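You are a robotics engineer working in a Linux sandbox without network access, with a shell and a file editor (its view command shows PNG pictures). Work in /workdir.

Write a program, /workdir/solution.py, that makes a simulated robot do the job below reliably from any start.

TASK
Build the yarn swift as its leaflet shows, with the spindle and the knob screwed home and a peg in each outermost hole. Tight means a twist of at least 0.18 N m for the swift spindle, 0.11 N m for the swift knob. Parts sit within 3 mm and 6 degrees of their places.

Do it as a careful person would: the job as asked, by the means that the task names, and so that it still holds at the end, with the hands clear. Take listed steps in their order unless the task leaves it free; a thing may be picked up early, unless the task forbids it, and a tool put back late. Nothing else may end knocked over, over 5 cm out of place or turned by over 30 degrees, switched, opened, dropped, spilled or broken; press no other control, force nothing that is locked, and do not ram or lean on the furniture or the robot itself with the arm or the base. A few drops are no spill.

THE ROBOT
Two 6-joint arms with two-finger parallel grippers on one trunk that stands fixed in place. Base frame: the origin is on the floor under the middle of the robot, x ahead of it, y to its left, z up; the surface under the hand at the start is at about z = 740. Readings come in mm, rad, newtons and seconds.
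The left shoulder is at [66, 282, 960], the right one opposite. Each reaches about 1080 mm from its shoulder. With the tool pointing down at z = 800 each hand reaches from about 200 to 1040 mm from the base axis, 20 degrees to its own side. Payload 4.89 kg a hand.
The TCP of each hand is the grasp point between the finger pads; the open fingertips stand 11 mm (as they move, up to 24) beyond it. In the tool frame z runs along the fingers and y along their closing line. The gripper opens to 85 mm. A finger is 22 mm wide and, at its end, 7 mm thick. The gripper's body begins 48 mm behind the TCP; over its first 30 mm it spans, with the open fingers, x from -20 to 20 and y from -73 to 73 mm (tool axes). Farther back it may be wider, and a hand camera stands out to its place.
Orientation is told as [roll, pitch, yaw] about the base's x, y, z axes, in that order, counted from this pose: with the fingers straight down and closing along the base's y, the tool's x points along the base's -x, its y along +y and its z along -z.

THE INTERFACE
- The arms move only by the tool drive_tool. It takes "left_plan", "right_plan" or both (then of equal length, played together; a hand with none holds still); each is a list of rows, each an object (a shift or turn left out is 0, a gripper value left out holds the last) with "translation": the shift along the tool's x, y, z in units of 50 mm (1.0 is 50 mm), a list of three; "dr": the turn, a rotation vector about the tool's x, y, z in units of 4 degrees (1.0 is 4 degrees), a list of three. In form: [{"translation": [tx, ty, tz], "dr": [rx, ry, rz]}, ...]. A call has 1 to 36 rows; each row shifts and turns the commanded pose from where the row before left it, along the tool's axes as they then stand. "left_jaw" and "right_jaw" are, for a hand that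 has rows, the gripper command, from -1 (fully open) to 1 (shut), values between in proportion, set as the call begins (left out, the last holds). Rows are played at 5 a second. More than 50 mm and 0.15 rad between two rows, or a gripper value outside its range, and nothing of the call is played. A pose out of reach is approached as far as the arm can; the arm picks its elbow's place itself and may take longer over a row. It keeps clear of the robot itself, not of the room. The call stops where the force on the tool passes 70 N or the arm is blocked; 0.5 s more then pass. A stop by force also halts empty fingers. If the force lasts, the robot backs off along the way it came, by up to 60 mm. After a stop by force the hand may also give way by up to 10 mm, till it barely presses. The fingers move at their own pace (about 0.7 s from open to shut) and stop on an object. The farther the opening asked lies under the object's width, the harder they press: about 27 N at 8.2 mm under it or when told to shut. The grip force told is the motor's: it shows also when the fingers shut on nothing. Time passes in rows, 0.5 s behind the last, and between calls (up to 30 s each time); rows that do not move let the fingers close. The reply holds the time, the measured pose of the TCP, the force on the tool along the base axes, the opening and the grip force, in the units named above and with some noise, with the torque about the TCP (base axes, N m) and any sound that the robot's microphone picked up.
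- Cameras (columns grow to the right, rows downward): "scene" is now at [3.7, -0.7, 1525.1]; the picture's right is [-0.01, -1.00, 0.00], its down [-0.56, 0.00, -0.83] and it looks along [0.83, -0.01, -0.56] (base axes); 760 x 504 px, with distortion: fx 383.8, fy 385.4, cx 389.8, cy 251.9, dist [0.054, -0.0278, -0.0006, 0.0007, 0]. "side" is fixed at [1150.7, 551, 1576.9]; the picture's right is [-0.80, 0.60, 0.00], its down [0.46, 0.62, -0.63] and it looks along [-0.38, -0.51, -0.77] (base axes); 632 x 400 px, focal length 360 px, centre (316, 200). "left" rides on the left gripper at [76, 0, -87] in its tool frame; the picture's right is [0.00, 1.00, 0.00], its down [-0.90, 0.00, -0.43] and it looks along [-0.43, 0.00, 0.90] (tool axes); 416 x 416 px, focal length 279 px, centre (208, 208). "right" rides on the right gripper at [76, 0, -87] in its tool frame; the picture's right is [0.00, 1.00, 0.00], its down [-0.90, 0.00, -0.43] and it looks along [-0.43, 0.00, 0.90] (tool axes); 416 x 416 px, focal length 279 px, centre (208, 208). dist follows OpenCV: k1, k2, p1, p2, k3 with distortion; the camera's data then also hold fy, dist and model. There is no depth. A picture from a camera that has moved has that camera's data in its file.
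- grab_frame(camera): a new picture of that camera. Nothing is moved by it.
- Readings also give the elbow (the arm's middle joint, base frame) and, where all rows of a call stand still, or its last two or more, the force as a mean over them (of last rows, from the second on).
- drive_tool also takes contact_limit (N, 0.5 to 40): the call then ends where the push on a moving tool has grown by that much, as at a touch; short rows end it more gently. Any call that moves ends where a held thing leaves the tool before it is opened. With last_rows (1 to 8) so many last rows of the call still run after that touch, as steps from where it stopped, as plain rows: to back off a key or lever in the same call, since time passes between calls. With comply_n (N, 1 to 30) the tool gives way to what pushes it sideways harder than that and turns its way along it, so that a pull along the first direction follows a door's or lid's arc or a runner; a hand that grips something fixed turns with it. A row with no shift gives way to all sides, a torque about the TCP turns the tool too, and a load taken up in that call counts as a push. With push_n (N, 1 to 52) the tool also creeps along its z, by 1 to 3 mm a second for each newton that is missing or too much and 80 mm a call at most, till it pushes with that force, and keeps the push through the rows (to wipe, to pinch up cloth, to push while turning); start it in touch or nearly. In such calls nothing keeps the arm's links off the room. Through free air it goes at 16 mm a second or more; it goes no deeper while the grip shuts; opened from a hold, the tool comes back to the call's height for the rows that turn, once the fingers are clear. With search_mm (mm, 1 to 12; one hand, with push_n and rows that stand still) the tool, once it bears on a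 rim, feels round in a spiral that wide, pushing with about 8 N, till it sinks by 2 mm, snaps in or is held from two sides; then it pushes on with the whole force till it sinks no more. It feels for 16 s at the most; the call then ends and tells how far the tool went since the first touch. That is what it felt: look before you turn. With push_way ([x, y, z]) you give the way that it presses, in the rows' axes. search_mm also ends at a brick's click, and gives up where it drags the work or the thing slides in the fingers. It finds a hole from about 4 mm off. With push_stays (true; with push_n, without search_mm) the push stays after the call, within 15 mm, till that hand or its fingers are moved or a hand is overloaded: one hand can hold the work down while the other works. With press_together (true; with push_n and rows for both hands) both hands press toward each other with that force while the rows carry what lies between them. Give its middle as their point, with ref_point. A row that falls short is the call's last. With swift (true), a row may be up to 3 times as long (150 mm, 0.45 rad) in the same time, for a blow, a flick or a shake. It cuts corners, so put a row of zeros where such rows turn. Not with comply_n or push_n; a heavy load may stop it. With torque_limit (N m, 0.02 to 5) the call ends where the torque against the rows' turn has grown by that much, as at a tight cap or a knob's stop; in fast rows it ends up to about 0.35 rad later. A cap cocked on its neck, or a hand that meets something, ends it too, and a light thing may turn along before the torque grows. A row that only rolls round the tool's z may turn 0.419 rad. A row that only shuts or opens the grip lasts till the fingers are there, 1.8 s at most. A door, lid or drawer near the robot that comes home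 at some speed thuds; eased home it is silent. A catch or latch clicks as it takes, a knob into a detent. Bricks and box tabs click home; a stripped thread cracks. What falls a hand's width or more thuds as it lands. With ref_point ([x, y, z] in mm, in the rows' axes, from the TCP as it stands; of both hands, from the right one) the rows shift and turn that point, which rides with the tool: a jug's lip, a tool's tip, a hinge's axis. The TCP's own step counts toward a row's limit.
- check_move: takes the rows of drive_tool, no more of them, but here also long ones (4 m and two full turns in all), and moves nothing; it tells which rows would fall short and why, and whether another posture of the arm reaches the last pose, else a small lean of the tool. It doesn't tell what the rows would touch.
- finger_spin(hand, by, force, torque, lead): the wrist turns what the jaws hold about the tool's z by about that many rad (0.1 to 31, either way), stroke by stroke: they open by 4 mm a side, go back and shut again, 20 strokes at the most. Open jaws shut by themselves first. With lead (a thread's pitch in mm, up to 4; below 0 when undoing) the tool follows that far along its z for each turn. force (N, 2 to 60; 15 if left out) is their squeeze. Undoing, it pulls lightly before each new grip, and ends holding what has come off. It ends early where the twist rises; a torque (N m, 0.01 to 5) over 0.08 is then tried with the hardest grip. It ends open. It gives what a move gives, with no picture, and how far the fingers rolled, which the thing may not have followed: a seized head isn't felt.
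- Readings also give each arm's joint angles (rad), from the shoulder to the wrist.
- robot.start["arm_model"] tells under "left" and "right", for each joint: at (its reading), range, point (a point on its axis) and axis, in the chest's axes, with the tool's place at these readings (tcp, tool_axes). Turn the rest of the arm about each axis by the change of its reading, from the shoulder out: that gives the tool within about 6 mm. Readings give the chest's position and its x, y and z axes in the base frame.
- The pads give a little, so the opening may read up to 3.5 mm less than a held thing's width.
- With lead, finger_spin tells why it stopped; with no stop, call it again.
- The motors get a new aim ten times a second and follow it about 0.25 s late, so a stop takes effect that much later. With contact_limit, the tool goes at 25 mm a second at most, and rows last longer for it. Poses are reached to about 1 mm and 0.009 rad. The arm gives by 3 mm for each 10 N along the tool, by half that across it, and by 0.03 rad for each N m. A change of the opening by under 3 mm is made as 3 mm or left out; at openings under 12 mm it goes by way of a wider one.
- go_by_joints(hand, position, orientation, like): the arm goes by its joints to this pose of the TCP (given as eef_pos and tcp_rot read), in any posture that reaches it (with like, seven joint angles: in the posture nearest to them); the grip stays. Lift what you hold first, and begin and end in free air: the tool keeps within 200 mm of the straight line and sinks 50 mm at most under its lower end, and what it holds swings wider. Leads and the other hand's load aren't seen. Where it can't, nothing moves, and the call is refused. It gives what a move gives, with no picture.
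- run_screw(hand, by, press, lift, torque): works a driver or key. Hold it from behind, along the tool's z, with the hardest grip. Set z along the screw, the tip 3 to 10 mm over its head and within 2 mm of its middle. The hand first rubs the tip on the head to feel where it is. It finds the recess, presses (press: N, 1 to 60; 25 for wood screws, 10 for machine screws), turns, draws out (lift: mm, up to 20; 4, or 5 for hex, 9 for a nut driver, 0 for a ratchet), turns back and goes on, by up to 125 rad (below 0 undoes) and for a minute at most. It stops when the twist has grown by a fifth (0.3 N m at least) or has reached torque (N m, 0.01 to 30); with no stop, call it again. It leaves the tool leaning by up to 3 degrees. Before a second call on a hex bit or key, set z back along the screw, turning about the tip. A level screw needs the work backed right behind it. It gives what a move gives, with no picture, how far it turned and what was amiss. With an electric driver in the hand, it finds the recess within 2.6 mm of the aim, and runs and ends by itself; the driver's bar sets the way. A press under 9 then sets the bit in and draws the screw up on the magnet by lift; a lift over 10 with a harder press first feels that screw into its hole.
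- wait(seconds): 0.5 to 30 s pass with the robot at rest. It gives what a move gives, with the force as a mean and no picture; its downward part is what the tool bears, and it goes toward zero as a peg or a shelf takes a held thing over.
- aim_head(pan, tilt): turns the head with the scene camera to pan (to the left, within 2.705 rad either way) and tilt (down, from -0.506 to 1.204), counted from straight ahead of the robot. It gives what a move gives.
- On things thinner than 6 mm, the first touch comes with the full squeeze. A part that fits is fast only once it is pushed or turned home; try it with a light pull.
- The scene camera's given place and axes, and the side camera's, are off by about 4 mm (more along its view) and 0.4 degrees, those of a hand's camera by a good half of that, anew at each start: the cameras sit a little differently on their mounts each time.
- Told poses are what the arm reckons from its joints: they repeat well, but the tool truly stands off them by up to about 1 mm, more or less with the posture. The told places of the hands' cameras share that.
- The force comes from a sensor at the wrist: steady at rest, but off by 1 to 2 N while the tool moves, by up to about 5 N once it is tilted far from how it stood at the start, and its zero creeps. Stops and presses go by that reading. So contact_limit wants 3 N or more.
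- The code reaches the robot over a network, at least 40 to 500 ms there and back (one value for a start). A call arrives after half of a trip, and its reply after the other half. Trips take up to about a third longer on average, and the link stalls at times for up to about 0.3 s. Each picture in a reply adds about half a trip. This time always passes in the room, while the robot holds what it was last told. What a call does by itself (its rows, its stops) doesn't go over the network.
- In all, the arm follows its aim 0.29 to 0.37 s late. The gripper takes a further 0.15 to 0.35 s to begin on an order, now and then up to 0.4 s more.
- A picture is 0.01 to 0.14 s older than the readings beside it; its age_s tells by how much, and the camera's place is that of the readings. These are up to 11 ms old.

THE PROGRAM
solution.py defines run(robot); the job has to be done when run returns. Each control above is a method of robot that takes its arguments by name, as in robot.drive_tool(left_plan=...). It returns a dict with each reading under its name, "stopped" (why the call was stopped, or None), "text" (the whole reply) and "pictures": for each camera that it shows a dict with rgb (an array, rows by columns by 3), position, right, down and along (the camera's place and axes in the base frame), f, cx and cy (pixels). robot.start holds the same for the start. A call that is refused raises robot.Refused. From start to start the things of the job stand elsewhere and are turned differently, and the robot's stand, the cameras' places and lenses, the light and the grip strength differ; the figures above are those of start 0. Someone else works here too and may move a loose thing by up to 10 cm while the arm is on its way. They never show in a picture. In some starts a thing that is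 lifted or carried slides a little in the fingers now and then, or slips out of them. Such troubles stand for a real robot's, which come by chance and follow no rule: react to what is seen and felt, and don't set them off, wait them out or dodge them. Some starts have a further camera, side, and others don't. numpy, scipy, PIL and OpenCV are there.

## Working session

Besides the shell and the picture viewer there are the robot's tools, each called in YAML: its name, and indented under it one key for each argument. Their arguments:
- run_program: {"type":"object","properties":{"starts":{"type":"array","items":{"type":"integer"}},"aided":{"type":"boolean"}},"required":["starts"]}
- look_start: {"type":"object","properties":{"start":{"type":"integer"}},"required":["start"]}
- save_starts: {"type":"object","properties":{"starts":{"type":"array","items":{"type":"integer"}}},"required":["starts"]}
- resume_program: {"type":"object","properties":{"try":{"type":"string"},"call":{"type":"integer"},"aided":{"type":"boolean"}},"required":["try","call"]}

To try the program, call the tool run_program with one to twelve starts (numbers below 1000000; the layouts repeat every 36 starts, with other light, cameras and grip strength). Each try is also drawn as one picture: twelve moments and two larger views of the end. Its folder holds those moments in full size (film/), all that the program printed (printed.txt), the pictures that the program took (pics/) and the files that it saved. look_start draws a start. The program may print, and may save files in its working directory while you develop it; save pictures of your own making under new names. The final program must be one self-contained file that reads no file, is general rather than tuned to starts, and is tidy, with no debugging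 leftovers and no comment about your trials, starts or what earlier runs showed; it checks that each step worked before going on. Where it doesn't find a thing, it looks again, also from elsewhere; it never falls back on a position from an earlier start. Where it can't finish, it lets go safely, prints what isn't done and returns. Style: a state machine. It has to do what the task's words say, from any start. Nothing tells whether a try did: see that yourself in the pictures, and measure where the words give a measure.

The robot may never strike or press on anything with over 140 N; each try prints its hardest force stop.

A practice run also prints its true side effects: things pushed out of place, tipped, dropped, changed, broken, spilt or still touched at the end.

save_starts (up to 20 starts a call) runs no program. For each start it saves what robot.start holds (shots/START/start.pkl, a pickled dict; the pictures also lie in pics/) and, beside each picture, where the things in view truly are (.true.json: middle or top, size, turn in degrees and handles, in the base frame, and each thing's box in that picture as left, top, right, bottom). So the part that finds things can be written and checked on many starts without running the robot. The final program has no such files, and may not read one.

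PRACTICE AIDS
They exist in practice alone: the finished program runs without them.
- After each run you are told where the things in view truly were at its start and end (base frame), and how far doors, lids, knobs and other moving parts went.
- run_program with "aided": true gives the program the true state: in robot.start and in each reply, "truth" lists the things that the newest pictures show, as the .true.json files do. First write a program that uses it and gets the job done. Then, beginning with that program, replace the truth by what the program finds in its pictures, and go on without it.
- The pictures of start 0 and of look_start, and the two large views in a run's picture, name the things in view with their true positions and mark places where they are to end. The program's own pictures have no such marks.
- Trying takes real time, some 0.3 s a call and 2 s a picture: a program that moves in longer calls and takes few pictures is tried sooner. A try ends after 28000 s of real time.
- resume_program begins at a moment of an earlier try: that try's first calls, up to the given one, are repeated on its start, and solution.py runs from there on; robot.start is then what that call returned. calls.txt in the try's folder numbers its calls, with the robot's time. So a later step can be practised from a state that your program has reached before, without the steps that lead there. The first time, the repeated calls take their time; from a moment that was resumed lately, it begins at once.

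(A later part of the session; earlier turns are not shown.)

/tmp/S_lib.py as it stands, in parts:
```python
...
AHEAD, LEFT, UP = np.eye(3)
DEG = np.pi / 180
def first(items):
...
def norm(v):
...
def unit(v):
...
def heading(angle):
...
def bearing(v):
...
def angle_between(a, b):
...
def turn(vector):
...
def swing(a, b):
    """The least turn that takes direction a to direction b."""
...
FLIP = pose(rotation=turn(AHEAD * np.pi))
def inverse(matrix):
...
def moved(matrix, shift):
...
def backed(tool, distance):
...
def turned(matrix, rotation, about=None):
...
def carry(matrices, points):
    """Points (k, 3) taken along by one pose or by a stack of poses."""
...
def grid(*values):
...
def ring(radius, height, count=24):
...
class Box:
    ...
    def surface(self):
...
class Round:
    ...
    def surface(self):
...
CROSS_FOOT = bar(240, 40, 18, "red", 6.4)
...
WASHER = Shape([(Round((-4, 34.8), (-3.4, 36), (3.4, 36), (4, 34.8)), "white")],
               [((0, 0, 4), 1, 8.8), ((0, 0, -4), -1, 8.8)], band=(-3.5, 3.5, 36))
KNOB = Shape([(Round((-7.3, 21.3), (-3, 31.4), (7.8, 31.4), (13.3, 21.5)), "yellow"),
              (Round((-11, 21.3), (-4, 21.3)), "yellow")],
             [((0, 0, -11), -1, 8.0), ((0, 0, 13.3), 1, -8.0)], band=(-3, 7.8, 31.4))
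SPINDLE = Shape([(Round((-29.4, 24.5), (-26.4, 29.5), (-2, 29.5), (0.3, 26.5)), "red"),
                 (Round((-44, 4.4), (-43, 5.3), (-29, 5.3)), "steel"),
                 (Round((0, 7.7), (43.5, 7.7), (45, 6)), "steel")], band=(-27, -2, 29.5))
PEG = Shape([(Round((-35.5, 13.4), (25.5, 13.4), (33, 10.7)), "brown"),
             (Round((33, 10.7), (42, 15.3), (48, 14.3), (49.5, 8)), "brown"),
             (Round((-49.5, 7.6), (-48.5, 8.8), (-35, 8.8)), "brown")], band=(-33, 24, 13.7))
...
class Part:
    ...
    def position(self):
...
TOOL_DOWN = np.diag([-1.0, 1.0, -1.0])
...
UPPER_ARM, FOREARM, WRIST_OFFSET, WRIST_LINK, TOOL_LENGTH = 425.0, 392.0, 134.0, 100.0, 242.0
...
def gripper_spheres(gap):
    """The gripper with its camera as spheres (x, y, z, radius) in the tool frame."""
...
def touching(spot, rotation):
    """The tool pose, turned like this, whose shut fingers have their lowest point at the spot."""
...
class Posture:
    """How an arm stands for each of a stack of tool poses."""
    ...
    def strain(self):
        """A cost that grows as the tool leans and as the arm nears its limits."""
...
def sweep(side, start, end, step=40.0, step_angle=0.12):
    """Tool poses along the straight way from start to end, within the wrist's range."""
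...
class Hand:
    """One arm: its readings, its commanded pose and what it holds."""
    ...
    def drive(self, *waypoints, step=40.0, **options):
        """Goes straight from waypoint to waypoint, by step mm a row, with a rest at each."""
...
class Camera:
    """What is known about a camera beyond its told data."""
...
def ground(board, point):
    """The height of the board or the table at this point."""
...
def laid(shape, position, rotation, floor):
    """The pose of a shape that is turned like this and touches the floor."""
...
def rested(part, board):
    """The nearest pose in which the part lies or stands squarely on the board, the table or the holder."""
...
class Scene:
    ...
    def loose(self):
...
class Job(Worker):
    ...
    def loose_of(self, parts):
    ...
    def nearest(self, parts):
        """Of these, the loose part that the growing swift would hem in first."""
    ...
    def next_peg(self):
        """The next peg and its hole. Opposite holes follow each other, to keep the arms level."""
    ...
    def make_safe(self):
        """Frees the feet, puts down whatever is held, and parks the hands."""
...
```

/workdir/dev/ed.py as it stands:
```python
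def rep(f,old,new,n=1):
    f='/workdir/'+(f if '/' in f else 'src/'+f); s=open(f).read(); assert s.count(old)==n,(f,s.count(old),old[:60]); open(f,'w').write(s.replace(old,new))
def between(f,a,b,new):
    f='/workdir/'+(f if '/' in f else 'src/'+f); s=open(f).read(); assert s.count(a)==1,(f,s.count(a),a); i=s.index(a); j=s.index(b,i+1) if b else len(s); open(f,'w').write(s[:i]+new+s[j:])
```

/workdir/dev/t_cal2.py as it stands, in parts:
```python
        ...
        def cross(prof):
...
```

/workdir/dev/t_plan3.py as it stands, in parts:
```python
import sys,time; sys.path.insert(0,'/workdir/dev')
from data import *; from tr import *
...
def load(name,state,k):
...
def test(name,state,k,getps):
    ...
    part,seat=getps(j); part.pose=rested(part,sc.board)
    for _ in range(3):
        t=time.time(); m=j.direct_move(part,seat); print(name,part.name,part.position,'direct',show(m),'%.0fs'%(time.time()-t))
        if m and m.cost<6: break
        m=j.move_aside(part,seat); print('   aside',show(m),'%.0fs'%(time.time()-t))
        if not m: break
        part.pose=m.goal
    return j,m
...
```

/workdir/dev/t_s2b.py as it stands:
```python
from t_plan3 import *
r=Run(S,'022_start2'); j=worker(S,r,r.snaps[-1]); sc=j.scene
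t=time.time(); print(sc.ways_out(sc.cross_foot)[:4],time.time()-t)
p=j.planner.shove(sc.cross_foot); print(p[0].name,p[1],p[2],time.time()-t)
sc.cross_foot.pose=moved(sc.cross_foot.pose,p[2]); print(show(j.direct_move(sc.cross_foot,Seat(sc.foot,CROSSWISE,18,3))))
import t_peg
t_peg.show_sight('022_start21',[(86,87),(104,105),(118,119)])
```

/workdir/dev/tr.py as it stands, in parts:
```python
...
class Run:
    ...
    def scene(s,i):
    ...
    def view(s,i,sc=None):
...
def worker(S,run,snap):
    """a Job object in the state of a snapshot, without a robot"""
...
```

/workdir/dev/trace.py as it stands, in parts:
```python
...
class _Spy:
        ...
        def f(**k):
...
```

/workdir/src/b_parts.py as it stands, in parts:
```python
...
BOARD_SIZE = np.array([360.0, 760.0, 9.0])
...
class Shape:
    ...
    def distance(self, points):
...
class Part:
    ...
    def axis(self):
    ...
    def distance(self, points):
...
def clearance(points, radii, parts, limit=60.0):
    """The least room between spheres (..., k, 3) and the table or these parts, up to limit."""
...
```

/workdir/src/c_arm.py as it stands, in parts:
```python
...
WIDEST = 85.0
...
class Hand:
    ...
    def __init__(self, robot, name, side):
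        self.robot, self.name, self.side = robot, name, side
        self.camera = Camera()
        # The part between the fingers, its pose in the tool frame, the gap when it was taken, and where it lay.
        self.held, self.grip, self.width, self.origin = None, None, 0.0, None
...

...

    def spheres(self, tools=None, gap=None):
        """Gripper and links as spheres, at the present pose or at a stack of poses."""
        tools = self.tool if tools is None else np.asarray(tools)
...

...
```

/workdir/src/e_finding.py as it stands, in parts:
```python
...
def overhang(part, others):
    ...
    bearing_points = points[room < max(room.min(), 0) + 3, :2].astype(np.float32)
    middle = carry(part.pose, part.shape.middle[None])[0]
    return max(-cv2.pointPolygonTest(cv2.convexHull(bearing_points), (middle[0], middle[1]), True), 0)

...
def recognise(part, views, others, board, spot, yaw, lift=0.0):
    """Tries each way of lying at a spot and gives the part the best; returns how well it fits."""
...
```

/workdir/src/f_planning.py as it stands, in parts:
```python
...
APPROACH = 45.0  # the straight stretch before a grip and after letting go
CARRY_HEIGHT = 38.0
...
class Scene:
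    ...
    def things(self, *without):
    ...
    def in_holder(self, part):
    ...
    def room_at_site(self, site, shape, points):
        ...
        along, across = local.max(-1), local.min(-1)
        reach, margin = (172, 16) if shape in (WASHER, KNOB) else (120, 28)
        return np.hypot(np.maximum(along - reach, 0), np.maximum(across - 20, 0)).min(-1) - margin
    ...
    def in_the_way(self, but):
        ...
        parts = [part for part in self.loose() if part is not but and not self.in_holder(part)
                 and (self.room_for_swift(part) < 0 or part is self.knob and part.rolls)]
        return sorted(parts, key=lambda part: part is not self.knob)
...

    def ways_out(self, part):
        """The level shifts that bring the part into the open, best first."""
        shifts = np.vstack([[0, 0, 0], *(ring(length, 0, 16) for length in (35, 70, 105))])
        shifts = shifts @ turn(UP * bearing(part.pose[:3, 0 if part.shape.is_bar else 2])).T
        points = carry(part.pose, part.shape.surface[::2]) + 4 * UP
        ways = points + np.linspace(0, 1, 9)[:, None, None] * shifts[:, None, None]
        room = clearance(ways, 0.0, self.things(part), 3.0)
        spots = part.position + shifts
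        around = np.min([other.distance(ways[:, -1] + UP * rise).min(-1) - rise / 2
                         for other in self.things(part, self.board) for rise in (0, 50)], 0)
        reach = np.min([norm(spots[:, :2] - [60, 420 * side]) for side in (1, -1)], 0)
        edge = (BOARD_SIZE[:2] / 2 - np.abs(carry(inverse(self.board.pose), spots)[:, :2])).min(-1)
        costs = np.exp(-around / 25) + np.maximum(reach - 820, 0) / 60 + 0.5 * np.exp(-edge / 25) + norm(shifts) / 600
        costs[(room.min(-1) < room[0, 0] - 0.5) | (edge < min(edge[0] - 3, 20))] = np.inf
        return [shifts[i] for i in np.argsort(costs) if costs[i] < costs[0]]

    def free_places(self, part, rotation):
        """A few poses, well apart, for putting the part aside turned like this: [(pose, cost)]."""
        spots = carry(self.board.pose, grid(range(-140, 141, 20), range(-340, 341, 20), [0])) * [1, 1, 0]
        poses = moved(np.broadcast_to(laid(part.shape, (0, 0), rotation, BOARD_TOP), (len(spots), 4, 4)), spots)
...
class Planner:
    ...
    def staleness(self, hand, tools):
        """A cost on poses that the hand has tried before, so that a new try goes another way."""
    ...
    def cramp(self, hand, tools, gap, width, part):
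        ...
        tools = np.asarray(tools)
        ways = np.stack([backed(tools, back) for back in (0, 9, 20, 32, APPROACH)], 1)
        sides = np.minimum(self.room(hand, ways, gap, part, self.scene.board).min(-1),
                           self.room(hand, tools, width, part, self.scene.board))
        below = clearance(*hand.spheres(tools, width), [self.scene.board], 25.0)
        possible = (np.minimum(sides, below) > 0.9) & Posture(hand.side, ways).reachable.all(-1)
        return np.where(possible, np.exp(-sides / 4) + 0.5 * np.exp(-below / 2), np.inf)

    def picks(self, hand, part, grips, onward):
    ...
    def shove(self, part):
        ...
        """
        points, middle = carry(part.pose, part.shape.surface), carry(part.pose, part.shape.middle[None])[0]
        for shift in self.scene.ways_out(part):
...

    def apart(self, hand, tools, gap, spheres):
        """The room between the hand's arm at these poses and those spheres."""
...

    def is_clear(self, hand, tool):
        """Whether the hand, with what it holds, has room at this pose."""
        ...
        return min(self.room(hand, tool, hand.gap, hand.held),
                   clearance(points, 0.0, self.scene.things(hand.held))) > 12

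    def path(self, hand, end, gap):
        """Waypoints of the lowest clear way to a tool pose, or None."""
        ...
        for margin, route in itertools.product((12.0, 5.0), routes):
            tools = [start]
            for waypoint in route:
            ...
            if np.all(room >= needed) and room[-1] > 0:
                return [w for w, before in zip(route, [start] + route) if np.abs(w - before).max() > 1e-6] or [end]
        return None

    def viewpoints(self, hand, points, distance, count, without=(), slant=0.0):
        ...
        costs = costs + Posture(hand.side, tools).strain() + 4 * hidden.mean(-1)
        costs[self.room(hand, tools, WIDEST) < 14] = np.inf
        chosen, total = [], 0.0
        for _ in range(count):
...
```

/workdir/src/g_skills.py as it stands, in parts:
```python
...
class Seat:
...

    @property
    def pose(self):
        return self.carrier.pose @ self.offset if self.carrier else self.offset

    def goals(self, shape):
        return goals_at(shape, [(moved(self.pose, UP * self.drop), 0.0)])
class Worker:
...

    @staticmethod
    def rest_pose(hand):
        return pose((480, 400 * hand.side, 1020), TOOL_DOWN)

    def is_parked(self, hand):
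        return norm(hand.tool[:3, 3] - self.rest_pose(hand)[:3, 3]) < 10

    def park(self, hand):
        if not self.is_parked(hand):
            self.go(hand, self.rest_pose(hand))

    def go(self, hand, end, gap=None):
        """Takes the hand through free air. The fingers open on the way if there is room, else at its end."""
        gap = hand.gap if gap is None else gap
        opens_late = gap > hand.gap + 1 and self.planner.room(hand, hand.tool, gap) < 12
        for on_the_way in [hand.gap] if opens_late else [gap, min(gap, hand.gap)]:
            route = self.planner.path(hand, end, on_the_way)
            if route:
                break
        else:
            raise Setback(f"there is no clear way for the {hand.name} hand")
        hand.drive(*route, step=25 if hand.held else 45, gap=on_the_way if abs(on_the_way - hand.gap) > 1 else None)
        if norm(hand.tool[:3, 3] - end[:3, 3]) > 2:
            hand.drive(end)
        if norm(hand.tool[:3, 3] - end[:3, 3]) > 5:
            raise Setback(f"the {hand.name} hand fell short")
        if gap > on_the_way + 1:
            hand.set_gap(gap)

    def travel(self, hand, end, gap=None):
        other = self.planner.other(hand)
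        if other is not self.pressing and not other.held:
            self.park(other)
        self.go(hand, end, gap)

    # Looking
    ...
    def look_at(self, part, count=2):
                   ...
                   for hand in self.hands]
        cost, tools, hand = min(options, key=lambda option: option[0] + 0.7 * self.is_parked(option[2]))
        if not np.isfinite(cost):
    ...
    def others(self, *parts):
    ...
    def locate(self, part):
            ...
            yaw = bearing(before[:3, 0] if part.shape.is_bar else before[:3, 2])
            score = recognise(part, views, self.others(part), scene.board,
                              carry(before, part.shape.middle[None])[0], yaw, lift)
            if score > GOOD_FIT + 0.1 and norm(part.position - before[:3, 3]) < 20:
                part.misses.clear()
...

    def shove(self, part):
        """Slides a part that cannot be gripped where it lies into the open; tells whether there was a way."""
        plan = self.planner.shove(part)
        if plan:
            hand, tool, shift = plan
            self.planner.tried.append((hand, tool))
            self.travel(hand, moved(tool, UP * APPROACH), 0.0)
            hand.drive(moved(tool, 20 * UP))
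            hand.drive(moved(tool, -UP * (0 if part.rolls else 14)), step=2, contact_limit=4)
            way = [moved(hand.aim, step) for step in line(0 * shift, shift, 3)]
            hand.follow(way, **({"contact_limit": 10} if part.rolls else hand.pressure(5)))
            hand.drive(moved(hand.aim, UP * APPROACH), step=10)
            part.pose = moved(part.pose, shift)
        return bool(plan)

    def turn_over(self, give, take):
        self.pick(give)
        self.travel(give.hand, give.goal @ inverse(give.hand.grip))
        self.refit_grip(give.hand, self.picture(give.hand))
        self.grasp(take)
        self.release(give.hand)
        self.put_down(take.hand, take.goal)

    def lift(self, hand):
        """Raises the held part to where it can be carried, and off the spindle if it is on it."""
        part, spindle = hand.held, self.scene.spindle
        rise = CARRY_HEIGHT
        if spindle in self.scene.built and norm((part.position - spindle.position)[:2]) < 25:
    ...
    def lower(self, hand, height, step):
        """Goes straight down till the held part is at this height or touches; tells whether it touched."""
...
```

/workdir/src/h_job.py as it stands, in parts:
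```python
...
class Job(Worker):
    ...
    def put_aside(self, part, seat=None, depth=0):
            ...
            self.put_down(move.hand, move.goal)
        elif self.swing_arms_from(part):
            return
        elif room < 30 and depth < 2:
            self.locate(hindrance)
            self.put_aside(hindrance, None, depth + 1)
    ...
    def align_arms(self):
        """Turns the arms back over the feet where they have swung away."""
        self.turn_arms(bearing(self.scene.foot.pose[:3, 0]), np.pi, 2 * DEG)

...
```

```bash
cd /workdir
cat > /tmp/e5.py <<'E'
import sys; sys.path.insert(0,'/workdir/dev')
from ed import *
between('f_planning.py','    def ways_out(','    def free_places(','''    def ways_out(self, part):
        """The level shifts that bring the part into the open, best first. A long part goes along or across itself."""
        count = 4 if part.shape.radius > 30 else 16
        shifts = np.vstack([[0, 0, 0], *(ring(length, 0, count) for length in (30, 60, 95, 130))])
        shifts = shifts @ turn(UP * bearing(part.pose[:3, 0 if part.shape.is_bar else 2])).T
        points = carry(part.pose, part.shape.surface[::2]) + 4 * UP
        ways = points + np.linspace(0, 1, 12)[:, None, None] * shifts[:, None, None]
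        room = clearance(ways, 0.0, self.things(part), 3.0)
        spots = part.position + shifts
        around = np.min([other.distance(ways[:, -1] + UP * rise) - rise / 2
                         for other in self.things(part, self.board) for rise in (0, 50)], 0)
        reach = np.min([norm(spots[:, :2] - [60, 420 * side]) for side in (1, -1)], 0)
        edge = (BOARD_SIZE[:2] / 2 - np.abs(carry(inverse(self.board.pose), spots)[:, :2])).min(-1)
        costs = (2 * np.exp(-around / 25).mean(-1) + np.maximum(reach - 820, 0) / 60 + 0.5 * np.exp(-edge / 25)
                 + norm(shifts) / 1500)
        costs[(room.min(-1) < room[0, 0] - 0.5) | (edge < min(edge[0] - 3, 20))] = np.inf
        return [shifts[i] for i in np.argsort(costs) if i and np.isfinite(costs[i])]

''')
between('f_planning.py','    def shove(','    def apart(','''    def shove(self, part):
        """How shut fingers can push the part into the open: (hand, their first pose, their shift), or None."""
        points, middle = carry(part.pose, part.shape.surface), carry(part.pose, part.shape.middle[None])[0]
        leans = [np.eye(3)] + [turn(tilt) for lean in (20, 40) for tilt in ring(lean * DEG, 0, 8)]
        gripper = gripper_spheres(0.0)
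        for shift in self.scene.ways_out(part):
            way, options = unit(shift), []
            behind = middle + way * ((points - middle) @ way).min()
            tools = np.array([touching(np.append(behind[:2], height),
                                       lean @ turn(UP * (bearing(way) + quarter * np.pi / 2)) @ TOOL_DOWN)
                              for height in (points[:, 2].min() + 2.5, middle[2])
                              for lean in leans for quarter in range(4)])
            for _ in range(20):
                touches = (part.distance(carry(tools, gripper[:, :3])) - gripper[:, 3]).min(-1) < 3.5
                tools = moved(tools, -1.5 * way * touches[:, None])
            ways = np.stack([backed(tools, back) for back in (0, 10, 25, APPROACH)]
                            + [moved(tools, share * shift) for share in np.linspace(0.2, 1, 5)], 1)
            for hand in self.hands:
                room = np.minimum(self.room(hand, ways[:, :4], 0.0).min(-1), self.room(hand, ways, 0.0, part).min(-1))
                costs = Posture(hand.side, ways).strain().max(-1) + np.exp(-room / 5) + self.staleness(hand, tools)
                options += [(cost, hand, tool) for cost, tool in zip(costs[room > 1.5], tools[room > 1.5])]
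            cost, hand, tool = min(options, key=first, default=(np.inf, None, None))
            if np.isfinite(cost):
                return hand, tool, shift
        return None

''')
between('g_skills.py','    def shove(','    def turn_over(','''    def shove(self, part):
        """Pushes a part that cannot be gripped where it lies into the open; tells whether there was a way."""
        plan = None if self.scene.in_holder(part) else self.planner.shove(part)
        if plan:
            hand, tool, shift = plan
            self.planner.tried.append((hand, tool))
            self.travel(hand, backed(tool, APPROACH), 0.0)
            hand.drive(backed(tool, 30))
            if not hand.drive(tool, step=4, contact_limit=6):
                hand.drive(moved(tool, shift), step=4, contact_limit=8)
                part.pose = moved(part.pose, (hand.tool - tool)[:3, 3] * [1, 1, 0] - 3 * unit(shift))
                hand.drive(moved(hand.aim, -3 * unit(shift)))
            self.withdraw(hand, APPROACH)
        return bool(plan)

''')
rep('g_skills.py','''            score = recognise(part, views, self.others(part), scene.board,
                              carry(before, part.shape.middle[None])[0], yaw, lift)
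''','''            for _ in range(3):
                spot = part.middle
                score = recognise(part, views, self.others(part), scene.board, spot, yaw, lift)
                if norm((part.middle - spot)[:2]) < 4:
                    break
''')
rep('b_parts.py','''    @property
    def rolls(self):
        return not self.shape.is_bar and abs(self.axis[2]) < 0.6
''','''    @property
    def middle(self):
        """The middle of the stretch that is gripped."""
        return carry(self.pose, self.shape.middle[None])[0]
''')
rep('f_planning.py','part is self.knob and part.rolls','part is self.knob and abs(part.axis[2]) < 0.5')
rep('f_planning.py','''carry(part.pose, part.shape.surface), carry(part.pose, part.shape.middle[None])[0]''','carry(part.pose, part.shape.surface), part.middle')
rep('e_finding.py','''    middle = carry(part.pose, part.shape.middle[None])[0]
    return max(-cv2.pointPolygonTest(cv2.convexHull(bearing_points), (middle[0], middle[1]), True), 0)''','''    return max(-cv2.pointPolygonTest(cv2.convexHull(bearing_points), tuple(part.middle[:2]), True), 0)''')
E
python /tmp/e5.py; cd dev; sed -i '/t_peg/d' t_s2b.py; python t_s2b.py
cat > t_knob.py <<'E'
from t_plan3 import *
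r=Run(S,'023_start4'); sc=r.scene(43); views=[r.view(i) for i in (43,44,45)]
k=sc.knob; print(k.position)
oth=sc.things(k,sc.leaflet,sc.board)
for _ in range(3):
    s=recognise(k,views,oth,sc.board,k.middle,0,0); print(s,k.position,angle_between(k.axis,UP)/DEG)
E
python t_knob.py
```

```text
[array([-130. ,    3.3,    0. ]), array([-95. ,   2.4,   0. ]), array([-60. ,   1.5,   0. ]), array([-30. ,   0.8,   0. ])] 0.013307571411132812
right [[  -0.    -0.9    0.3 1023.2]
 [  -1.     0.    -0.  -200.7]
 [  -0.    -0.3   -0.9  783.6]
 [   0.     0.     0.     1. ]] [-130.     3.3    0. ] 0.849128007888794
left lean0 c2.9 w40 grip[-60.    0.   20.5] goal[838.3 161.2 761.3] ax[ 0. -0. -1.]
[673.9 144.1 760. ]
0.8905954219930388 [657.4 144.9 760. ] 0.0
0.8886441850048291 [657.4 144.9 760. ] 0.0
0.8886841289805107 [657.4 144.9 760. ] 0.0
```

```bash
cd /workdir/dev && cat > cover.py <<'E'
# planner coverage: parts dropped at random places, ideal execution.  cover.py SEED0 N [kinds]
import sys,glob,pickle,time,traceback; from t_plan3 import *
LOG=[]
def follow(self,tools,gap=None,**o):
    self.tool=self.aim=np.array(tools[-1])
    if gap is not None: self.gap=gap if gap>0 else getattr(self,'expect',0.)
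    if self.held: self.held.pose=self.tool@self.grip
    return False
S.Hand.follow=follow; S.Hand.spin=lambda s,*a:setattr(s,'held',None)
S.fit=lambda *a,**k:0.9; S.recognise=lambda *a,**k:0.9
S.Worker.picture=lambda s,h:None; S.Worker.refit_swift=lambda s,v:0.9; S.Worker.refit_grip=lambda s,h,v:None
S.Worker.height_in_seat=lambda s,*a:0.; S.Worker.survey=lambda s,v=None:[]; S.Job.check_built=lambda s,v:None
def wrapf(cls,n,pre=None,post=None):
    old=getattr(cls,n)
    def new(s,*a,**k):
        if pre: pre(s,*a,**k)
        r=old(s,*a,**k)
        if post: post(s,r,*a,**k)
        return r
    setattr(cls,n,new)
def _loc(s,p):
    if not s.scene.in_holder(p): p.pose=rested(p,s.scene.board) if abs(abs(p.pose[2,1])-.743)<.01 and p.shape.is_bar and False else p.pose
    if p.shape.is_bar and .6<abs(p.axis[2])<.7:
        p.pose=rested(Part('',p.shape,turned(p.pose,swing(p.axis,UP*np.sign(p.axis[2])))),s.scene.board)
wrapf(S.Worker,'locate',_loc)
wrapf(S.Worker,'grasp',lambda s,m:(setattr(m.hand,'expect',m.grip.width),LOG.append(f'{m.hand.name[0].upper()}{m.part.name[:2]}{m.cost:.0f}')),lambda s,r,m:setattr(m.hand,'expect',0.))
wrapf(S.Worker,'shove',None,lambda s,r,p:LOG.append('shove' if r else 'noshove'))
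wrapf(S.Planner,'turning',lambda s,*a:LOG.append('~'))
wrapf(S.Worker,'turn_over',lambda s,*a:LOG.append('flip'))
SN=[(f.split('/')[-2],sn) for f in sorted(glob.glob('/workdir/runs/022_*/trace.pkl')) for sn in pickle.load(open(f,'rb'))['snaps'] if sn['site'] is not None]
STATES='FOOT CROSS_FOOT SPINDLE LOWER_WASHER LOWER_ARM LOWER_ARM UPPER_ARM UPPER_ARM UPPER_WASHER KNOB PEGS PEGS PEGS'.split()
def scenario(seed,states=STATES):
    g=np.random.default_rng(seed); st=states[g.integers(len(states))]
    c=[x for x in SN if x[1]['state']==st]; name,sn=c[g.integers(len(c))]
    j=worker(S,None,sn); sc=j.scene
    for h in j.hands: h.tool=h.aim=j.rest_pose(h); h.gap=85.
    for p in sc.loose():
        if p.pose is None: return None
    if st=='FOOT': part,goal=sc.foot,sc.site[:3,3]
    elif st=='PEGS': part,seat=j.next_peg(); goal=seat.pose[:3,3]
    else:
        goal=sc.foot.position
        part={'CR':lambda:sc.cross_foot,'SP':lambda:sc.spindle,'KN':lambda:sc.knob}.get(st[:2],lambda:j.nearest(sc.washers) if 'WASHER' in st else max(j.loose_of(sc.arms),key=lambda a:a.axis[2]))()
    p0=part.pose; kind='slip' if g.random()<.75 or part.shape is PEG else 'moved'
    for _ in range(200):
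        if kind=='moved': at=moved(p0,heading(g.uniform(0,7))*g.uniform(45,100)); R=rested(part,sc.board)[:3,:3]; xy=at[:3,3]
        else:
            xy=p0[:3,3]+(goal-p0[:3,3])*g.uniform(0,1)+g.normal(0,35,3); R=turn(UP*g.uniform(0,7))
            if part.shape.is_bar: R=R@turn(AHEAD*np.pi*g.choice([0,.5,1],p=[.75,.1,.15]))@(FLIP[:3,:3] if p0[2,2]<0 else np.eye(3))
            elif part.shape in(PEG,SPINDLE): R=R@turn(LEFT*np.pi/2)
            elif part.shape is KNOB: R=R@turn(LEFT*np.pi*g.choice([0,.5,1]))
        at=laid(part.shape,xy,R,ground(sc.board,xy)); pts=carry(at,part.shape.surface)
        loc=carry(inverse(sc.board.pose),pts)
        if clearance(pts+UP*.6,0.,sc.things(part))<0.4 or loc[:,0].min()<-215: continue
        if kind=='moved' and clearance(pts+UP*12,0.,sc.things(part,sc.board))<10: continue
        if min(Part('',part.shape,at).distance(carry(o.pose,o.shape.surface)).min() for o in sc.things(part,sc.board))<0.4: continue
        part.pose=at; return j,part,f'{seed} {name[9:]} {st} {kind} {part.name} {part.position.round()} t{angle_between(part.axis,UP)/DEG:.0f} y{bearing(at[:3,0 if part.shape.is_bar else 2])/DEG:.0f}'
def play(seed,states=STATES):
    x=scenario(seed,states)
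    if not x: return
    j,part,txt=x; LOG.clear(); t=time.time(); ok=False
    for k in range(3):
        try: getattr(j,'do_'+j.state.name.lower())(); ok=True; break
        except Setback as e:
            LOG.append(f'[{e}]')
            try: j.make_safe()
            except Setback as e: LOG.append(f'[[{e}]]')
        except Exception: LOG.append(traceback.format_exc()[-400:]); break
    print('ok  ' if ok else 'FAIL',txt,'|',' '.join(LOG),'%.0fs'%(time.time()-t),flush=True); return j,part
if __name__=='__main__':
    for seed in range(int(sys.argv[1]),int(sys.argv[1])+int(sys.argv[2])): play(seed,sys.argv[3:] or STATES)
E
export OMP_NUM_THREADS=1 OPENBLAS_NUM_THREADS=1; (timeout 500 python cover.py 0 60 > /tmp/c0.txt 2>&1 & timeout 500 python cover.py 60 60 > /tmp/c1.txt 2>&1; wait); cat /tmp/c0.txt /tmp/c1.txt | wc -l;  cat /tmp/c0.txt /tmp/c1.txt | grep "FAIL\|\[the\|shove\|Error" | sed 's/  */ /g' | cut -c1-260
```

```text
94
ok 2 12 PEGS slip peg [737. -4. 757.] t90 y28 | Rpe5 Rpe4 [there is no clear way for the right hand] Rpe5 [there is no clear way for the right hand] Rpe5 Lpe4 86s
ok 55 23 PEGS slip peg [ 974. -274. 757.] t90 y-78 | shove Rpe7 Rpe4 73s
FAIL 75 16 UPPER_WASHER slip washer [847. 215. 753.] t0 y0 | noshove [the fingers cannot get at the washer] noshove [the fingers cannot get at the washer] noshove [the fingers cannot get at the washer] 221s
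ok 89 17 PEGS slip peg [ 813. -112. 757.] t90 y-48 | Rpe5 [there is no clear way for the right hand] Rpe4 39s
ok 90 21 UPPER_WASHER slip washer [857. 241. 753.] t0 y0 | Lwa2 [there is no clear way for the left hand] Lwa1 20s
```

```bash
cd /workdir/dev && cat > t_way.py <<'E'
from cover import *
import inspect
old=S.Planner.path
def path(s,hand,end,gap):
    r=old(s,hand,end,gap)
    if r is None:
        fr=[f.function for f in inspect.stack()[1:7]]
        P=Posture(hand.side,[hand.aim,end])
        print('NO PATH',fr,hand.name,'held',hand.held and hand.held.name,'\n from',hand.aim[:3,3],hand.aim[:3,2].round(2)*10,'to',end[:3,3],end[:3,2].round(2)*10,'reach',P.reachable,P.stretch,P.roll/DEG,'room',s.room(hand,[hand.aim,end],gap,hand.held))
        t=np.array([hand.aim]+sweep(hand.side,hand.aim,end,30,.2)); P=Posture(hand.side,t); print(' ',P.reachable*1,P.stretch.round(),np.sum(t[:,:3,2]*P.across,-1)*10)
        if hand.held: print('  heldroom',clearance(carry(t[[0,-1]]@hand.grip,hand.held.shape.surface),0.,s.scene.things(hand.held),25.), 'site',s.scene.foot.position)
    return r
S.Planner.path=path
for seed in sys.argv[1:]: play(int(seed))
E
export OMP_NUM_THREADS=1 OPENBLAS_NUM_THREADS=1; python t_way.py 2 > /tmp/w0.txt & python t_way.py 89 90; wait; cat /tmp/w0.txt
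```

```text
NO PATH ['go', 'travel', 'put_down', 'put_aside', 'fetch', 'install'] right held peg 
 from [ 821.4 -121.2  818.4] [  0.   0. -10.] to [ 718.6 -132.5  818.4] [ -0.  -0. -10.] reach [ True  True] [714.  614.3] [-59.9 -57.8] room [23.7 25. ]
  [1 1 1 1 1] [714. 689. 664. 639. 614.] [0. 0. 0. 0. 0.]
  heldroom [ 3.6 25. ] site [749.6  76.3 758. ]
NO PATH ['go', 'travel', 'put_down', 'put_aside', 'fetch', 'install'] right held peg 
 from [ 821.4 -121.2  818.4] [  0.   0. -10.] to [ 718.6 -132.5  818.4] [ -0.  -0. -10.] reach [ True  True] [714.  614.3] [-59.9 -57.8] room [23.7 25. ]
  [1 1 1 1 1] [714. 689. 664. 639. 614.] [0. 0. 0. 0. 0.]
  heldroom [ 3.6 25. ] site [749.6  76.3 758. ]
ok   89 17 PEGS slip peg [ 813. -112.  757.] t90 y-48 | Rpe5 [there is no clear way for the right hand] Rpe4 40s
NO PATH ['go', 'travel', 'pictures_from', 'sight', 'set_in', 'install'] left held washer 
 from [856.8 240.8 812. ] [  0.   0. -10.] to [766.7  77.  898. ] [  0.   0. -10.] reach [ True  True] [711.9 697.7] [-71.8 -62.8] room [ 5.8 25. ]
  [1 1 1 1 1 1 1 1] [712. 707. 702. 699. 697. 696. 696. 698.] [0. 0. 0. 0. 0. 0. 0. 0.]
  heldroom [10.2 25. ] site [735.7 130.7 758. ]
NO PATH ['go', 'travel', 'pictures_from', 'sight', 'set_in', 'install'] left held washer 
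 from [856.8 240.8 812. ] [  0.   0. -10.] to [766.7  77.  898. ] [  0.   0. -10.] reach [ True  True] [711.9 697.7] [-71.8 -62.8] room [ 5.8 25. ]
  [1 1 1 1 1 1 1 1] [712. 707. 702. 699. 697. 696. 696. 698.] [0. 0. 0. 0. 0. 0. 0. 0.]
  heldroom [10.2 25. ] site [735.7 130.7 758. ]
ok   90 21 UPPER_WASHER slip washer [857. 241. 753.] t0 y0 | Lwa2 [there is no clear way for the left hand] Lwa1 22s
NO PATH ['go', 'travel', 'pictures_from', 'sight', 'set_in', 'install'] right held peg 
 from [760.3 -91.  813.9] [ 0.   7.1 -7.1] to [613.1 300.4 928.7] [ 7.1 -0.2 -7.1] reach [ True  True] [605.7 727.7] [-92.7 -44.7] room [25. 25.]
  [1 1 1 1 1 1 1 1 1 1 1 1 1 1 1 1] [606. 592. 582. 575. 572. 572. 575. 581. 590. 603. 618. 636. 656. 678. 702. 728.] [ 7.1  6.7  6.2  5.6  4.9  4.   3.1  2.1  1.1  0.  -1.  -2.1 -3.1 -4.1 -4.9 -5.8]
  heldroom [25. 25.] site [769.9 133.5 758. ]
NO PATH ['go', 'travel', 'pictures_from', 'sight', 'set_in', 'install'] right held peg 
 from [760.3 -91.  813.9] [ 0.   7.1 -7.1] to [613.1 300.4 928.7] [ 7.1 -0.2 -7.1] reach [ True  True] [605.7 727.7] [-92.7 -44.7] room [25. 25.]
  [1 1 1 1 1 1 1 1 1 1 1 1 1 1 1 1] [606. 592. 582. 575. 572. 572. 575. 581. 590. 603. 618. 636. 656. 678. 702. 728.] [ 7.1  6.7  6.2  5.6  4.9  4.   3.1  2.1  1.1  0.  -1.  -2.1 -3.1 -4.1 -4.9 -5.8]
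  heldroom [25. 25.] site [769.9 133.5 758. ]
NO PATH ['go', 'travel', 'pictures_from', 'sight', 'set_in', 'install'] right held peg 
 from [760.3 -91.  813.9] [ 0.   7.1 -7.1] to [613.1 300.4 928.7] [ 7.1 -0.2 -7.1] reach [ True  True] [605.7 727.7] [-92.7 -44.7] room [25. 25.]
  [1 1 1 1 1 1 1 1 1 1 1 1 1 1 1 1] [606. 592. 582. 575. 572. 572. 575. 581. 590. 603. 618. 636. 656. 678. 702. 728.] [ 7.1  6.7  6.2  5.6  4.9  4.   3.1  2.1  1.1  0.  -1.  -2.1 -3.1 -4.1 -4.9 -5.8]
  heldroom [25. 25.] site [769.9 133.5 758. ]
NO PATH ['go', 'travel', 'pictures_from', 'sight', 'set_in', 'install'] right held peg 
 from [760.3 -91.  813.9] [ 0.   7.1 -7.1] to [613.1 300.4 928.7] [ 7.1 -0.2 -7.1] reach [ True  True] [605.7 727.7] [-92.7 -44.7] room [25. 25.]
  [1 1 1 1 1 1 1 1 1 1 1 1 1 1 1 1] [606. 592. 582. 575. 572. 572. 575. 581. 590. 603. 618. 636. 656. 678. 702. 728.] [ 7.1  6.7  6.2  5.6  4.9  4.   3.1  2.1  1.1  0.  -1.  -2.1 -3.1 -4.1 -4.9 -5.8]
  heldroom [25. 25.] site [769.9 133.5 758. ]
ok   2 12 PEGS slip peg [737.  -4. 757.] t90 y28 | Rpe5 Rpe4 [there is no clear way for the right hand] Rpe5 [there is no clear way for the right hand] Rpe5 Lpe4 87s
```

```bash
cd /workdir && cat > /tmp/e6.py <<'E'
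import sys; sys.path.insert(0,'/workdir/dev')
from ed import *
rep('c_arm.py','''        self.camera = Camera()
''','''        self.camera, self.rest = Camera(), pose((480, 400 * side, 1020), TOOL_DOWN)
''')
rep('c_arm.py','''    def spheres(self, tools=None, gap=None):
        """Gripper and links''','''    @property
    def is_parked(self):
        return norm(self.tool[:3, 3] - self.rest[:3, 3]) < 10

    def spheres(self, tools=None, gap=None):
        """Gripper and links''')
between('g_skills.py','    @staticmethod\n    def rest_pose','    def go(','''    def park(self, hand):
        if not hand.is_parked:
            self.go(hand, hand.rest)

''')
rep('g_skills.py','self.is_parked(option[2])','option[2].is_parked')
rep('h_job.py','self.is_parked(hand)','hand.is_parked')
rep('f_planning.py','''        possible = (np.minimum(sides, below) > 0.9) & Posture(hand.side, ways).reachable.all(-1)
''','''        possible = (np.minimum(sides, below) > 0.9) & Posture(hand.side, ways).reachable.all(-1)
        possible &= self.clears_other(hand, moved(tools, UP * APPROACH))
''')
rep('f_planning.py','''        ways = np.stack([backed(tools, back) for back in (0, 9, 20, 32, APPROACH)], 1)
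        sides = np.minimum(self.room(hand, ways, gap, part, self.scene.board).min(-1),
                           self.room(hand, tools, width, part, self.scene.board))
''','''        ways = np.stack([backed(tools, back) for back in (0, 9, 20, 32, APPROACH)], 1)
        lifts = np.stack([moved(tools, UP * rise) for rise in (0, CARRY_HEIGHT / 2, CARRY_HEIGHT)], 1)
        sides = np.minimum(self.room(hand, ways, gap, part, self.scene.board).min(-1),
                           self.room(hand, lifts, width, part, self.scene.board).min(-1))
''')
rep('f_planning.py','''    def is_clear(self, hand, tool):''','''    def clears_other(self, hand, tools):
        """Whether the hand at these poses keeps away from where the other one is parked."""
        other = self.other(hand)
        return self.apart(hand, tools, WIDEST, other.spheres(other.rest, WIDEST)) > 22

    def is_clear(self, hand, tool):''')
rep('f_planning.py','''                   clearance(points, 0.0, self.scene.things(hand.held))) > 12
''','''                   clearance(points, 0.0, self.scene.things(hand.held))) > 12 and self.clears_other(hand, tool)
''')
rep('f_planning.py','''        costs[self.room(hand, tools, WIDEST) < 14] = np.inf
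''','''        costs[(self.room(hand, tools, WIDEST) < 14) | ~self.clears_other(hand, tools)] = np.inf
''')
between('f_planning.py','    def path(','            tools = [start]','''    @staticmethod
    def routes(hand, end):
        """Yields (margin, waypoints): over ever greater heights, and at last with a detour at either end."""
        start = hand.aim

        def over(a, b, rise, pull=0):
            height = max(a[2, 3], b[2, 3]) + rise
            inward = unit(-a[:3, 3] * [1, 1, 0]), unit([60, 420 * hand.side, 0] - b[:3, 3] * [1, 1, 0])
            return [a, *(moved(at, UP * (height - at[2, 3]) + pull * way) for at, way in zip((a, b), inward)), b, end]

        for margin in (12.0, 5.0):
            yield margin, [end]
            for rise, pull in grid((0, 20, 45, 75, 110, 150, 200), (0, 70)):
                yield margin, over(start, end, rise, pull)
        outs = [start, backed(start, 60), *(moved(start, shift) for shift in ring(35, 0, 8))]
        for margin, rise, a, b in itertools.product((5.0, 2.0), (45, 110, 170), outs, (end, backed(end, 60))):
            yield margin, over(a, b, rise)

    def path(self, hand, end, gap):
        """Waypoints of the lowest clear way to a tool pose, or None."""
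        start, held = hand.aim, hand.held
        for margin, route in self.routes(hand, end):
            route = [w for w, before in zip(route, [start] + route) if np.abs(w - before).max() > 1e-6] or [end]
''')
rep('f_planning.py','''                return [w for w, before in zip(route, [start] + route) if np.abs(w - before).max() > 1e-6] or [end]
''','''                return route
''')
rep('f_planning.py','(172, 16) if shape in (WASHER, KNOB) else','(172, 16) if shape in (WASHER, KNOB, PEG) else')
between('f_planning.py','    def shove(','    def apart(','''    @staticmethod
    def pushes(part, way):
        """Poses of the shut fingers just behind the part; and for a washer, with a corner hooked into its hole."""
        points, gripper = carry(part.pose, part.shape.surface), gripper_spheres(0.0)
        behind = part.middle + way * ((points - part.middle) @ way).min()
        square = [turn(UP * (bearing(way) + quarter * np.pi / 2)) @ TOOL_DOWN for quarter in range(4)]
        leans = [np.eye(3)] + [turn(tilt) for lean in (20, 40) for tilt in ring(lean * DEG, 0, 8)]
        tools = np.array([touching(np.append(behind[:2], height), lean @ rotation) for rotation in square
                          for height in (points[:, 2].min() + 2.5, part.middle[2]) for lean in leans])
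        for _ in range(20):
            touches = (part.distance(carry(tools, gripper[:, :3])) - gripper[:, 3]).min(-1) < 3.5
            tools = moved(tools, -1.5 * way * touches[:, None])
        hooks = [touching(part.position + 1.5 * UP + 2 * way,
                          turn(np.cross(UP, way) * lean * DEG) @ turn(UP * np.pi / 4) @ rotation)
                 for rotation in square for lean in (35, 45) if part.shape is WASHER]
        return np.array([*tools, *hooks])

    def shove(self, part):
        """How shut fingers can push the part into the open: (hand, their first pose, their shift), or None."""
        for shift in self.scene.ways_out(part):
            tools, options = self.pushes(part, unit(shift)), []
            ways = np.stack([backed(tools, back) for back in (0, 10, 25, APPROACH)]
                            + [moved(tools, share * shift) for share in np.linspace(0.2, 1, 5)], 1)
            for hand in self.hands:
                costs = Posture(hand.side, ways).strain().max(-1) + self.staleness(hand, tools)
                fit_for_it = np.isfinite(costs) & (self.room(hand, tools, 0.0, part) > 1.5)
                for cost, way in zip(costs[fit_for_it], ways[fit_for_it]):
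                    room = min(self.room(hand, way, 0.0, part).min(), self.room(hand, way[1:4], 0.0).min())
                    if room > 1.5 and self.clears_other(hand, way[3]):
                        options.append((cost + np.exp(-room / 5), hand, way[0], shift))
            if options:
                return min(options, key=first)[1:]
        return None

''')
rep('g_skills.py','''            if not hand.drive(tool, step=4, contact_limit=6):
                hand.drive(moved(tool, shift), step=4, contact_limit=8)
''','''            hand.drive(tool, step=2, contact_limit=4)
            if norm(hand.tool[:3, 3] - tool[:3, 3]) < 3:
                hand.drive(moved(hand.aim, shift), step=4, contact_limit=8)
''')
rep('g_skills.py','''            hand.drive(backed(tool, 30))
            hand.drive(tool, step=2''','''            hand.drive(backed(tool, 20), step=4, contact_limit=6)
            hand.drive(tool, step=2''')
rep('h_job.py','''        elif self.swing_arms_from(part):
            return
''','''        elif self.swing_arms_from(part):
            self.put_aside(part, seat, depth)
            self.align_arms()
''')
rep('h_job.py','''        self.turn_arms(bearing(self.scene.foot.pose[:3, 0]), np.pi, 2 * DEG)''','''        self.turn_arms(bearing(self.scene.foot.pose[:3, 0]), np.pi, 2 * DEG)''')
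E
python /tmp/e6.py; sed -i 's/j.rest_pose(h)/h.rest/' dev/*.py; cd dev; export OMP_NUM_THREADS=1 OPENBLAS_NUM_THREADS=1; python t_way.py 2 55 > /tmp/w0.txt & python t_way.py 89 90 75; python t_s2b.py; wait; cat /tmp/w0.txt
```

```text
ok   89 17 PEGS slip peg [ 813. -112.  757.] t90 y-48 | Rpe5 Rpe4 48s
ok   90 21 UPPER_WASHER slip washer [857. 241. 753.] t0 y0 | Lwa2 14s
FAIL 75 16 UPPER_WASHER slip washer [847. 215. 753.] t0 y0 | noshove [the fingers cannot get at the washer] noshove [the fingers cannot get at the washer] noshove [the fingers cannot get at the washer] 243s
[array([-130. ,    3.3,    0. ]), array([-95. ,   2.4,   0. ]), array([-60. ,   1.5,   0. ]), array([-30. ,   0.8,   0. ])] 0.012359142303466797
right [[  -0.    -0.9    0.3 1023.2]
 [  -1.     0.    -0.  -200.7]
 [  -0.    -0.3   -0.9  783.6]
 [   0.     0.     0.     1. ]] [-130.     3.3    0. ] 0.2766249179840088
left lean0 c2.9 w40 grip[-60.    0.   20.5] goal[838.3 161.2 761.3] ax[ 0. -0. -1.]
ok   2 12 PEGS slip peg [737.  -4. 757.] t90 y28 | Rpe5 Rpe4 48s
ok   55 23 PEGS slip peg [ 974. -274.  757.] t90 y-78 | shove Rpe7 Rpe4 96s
```

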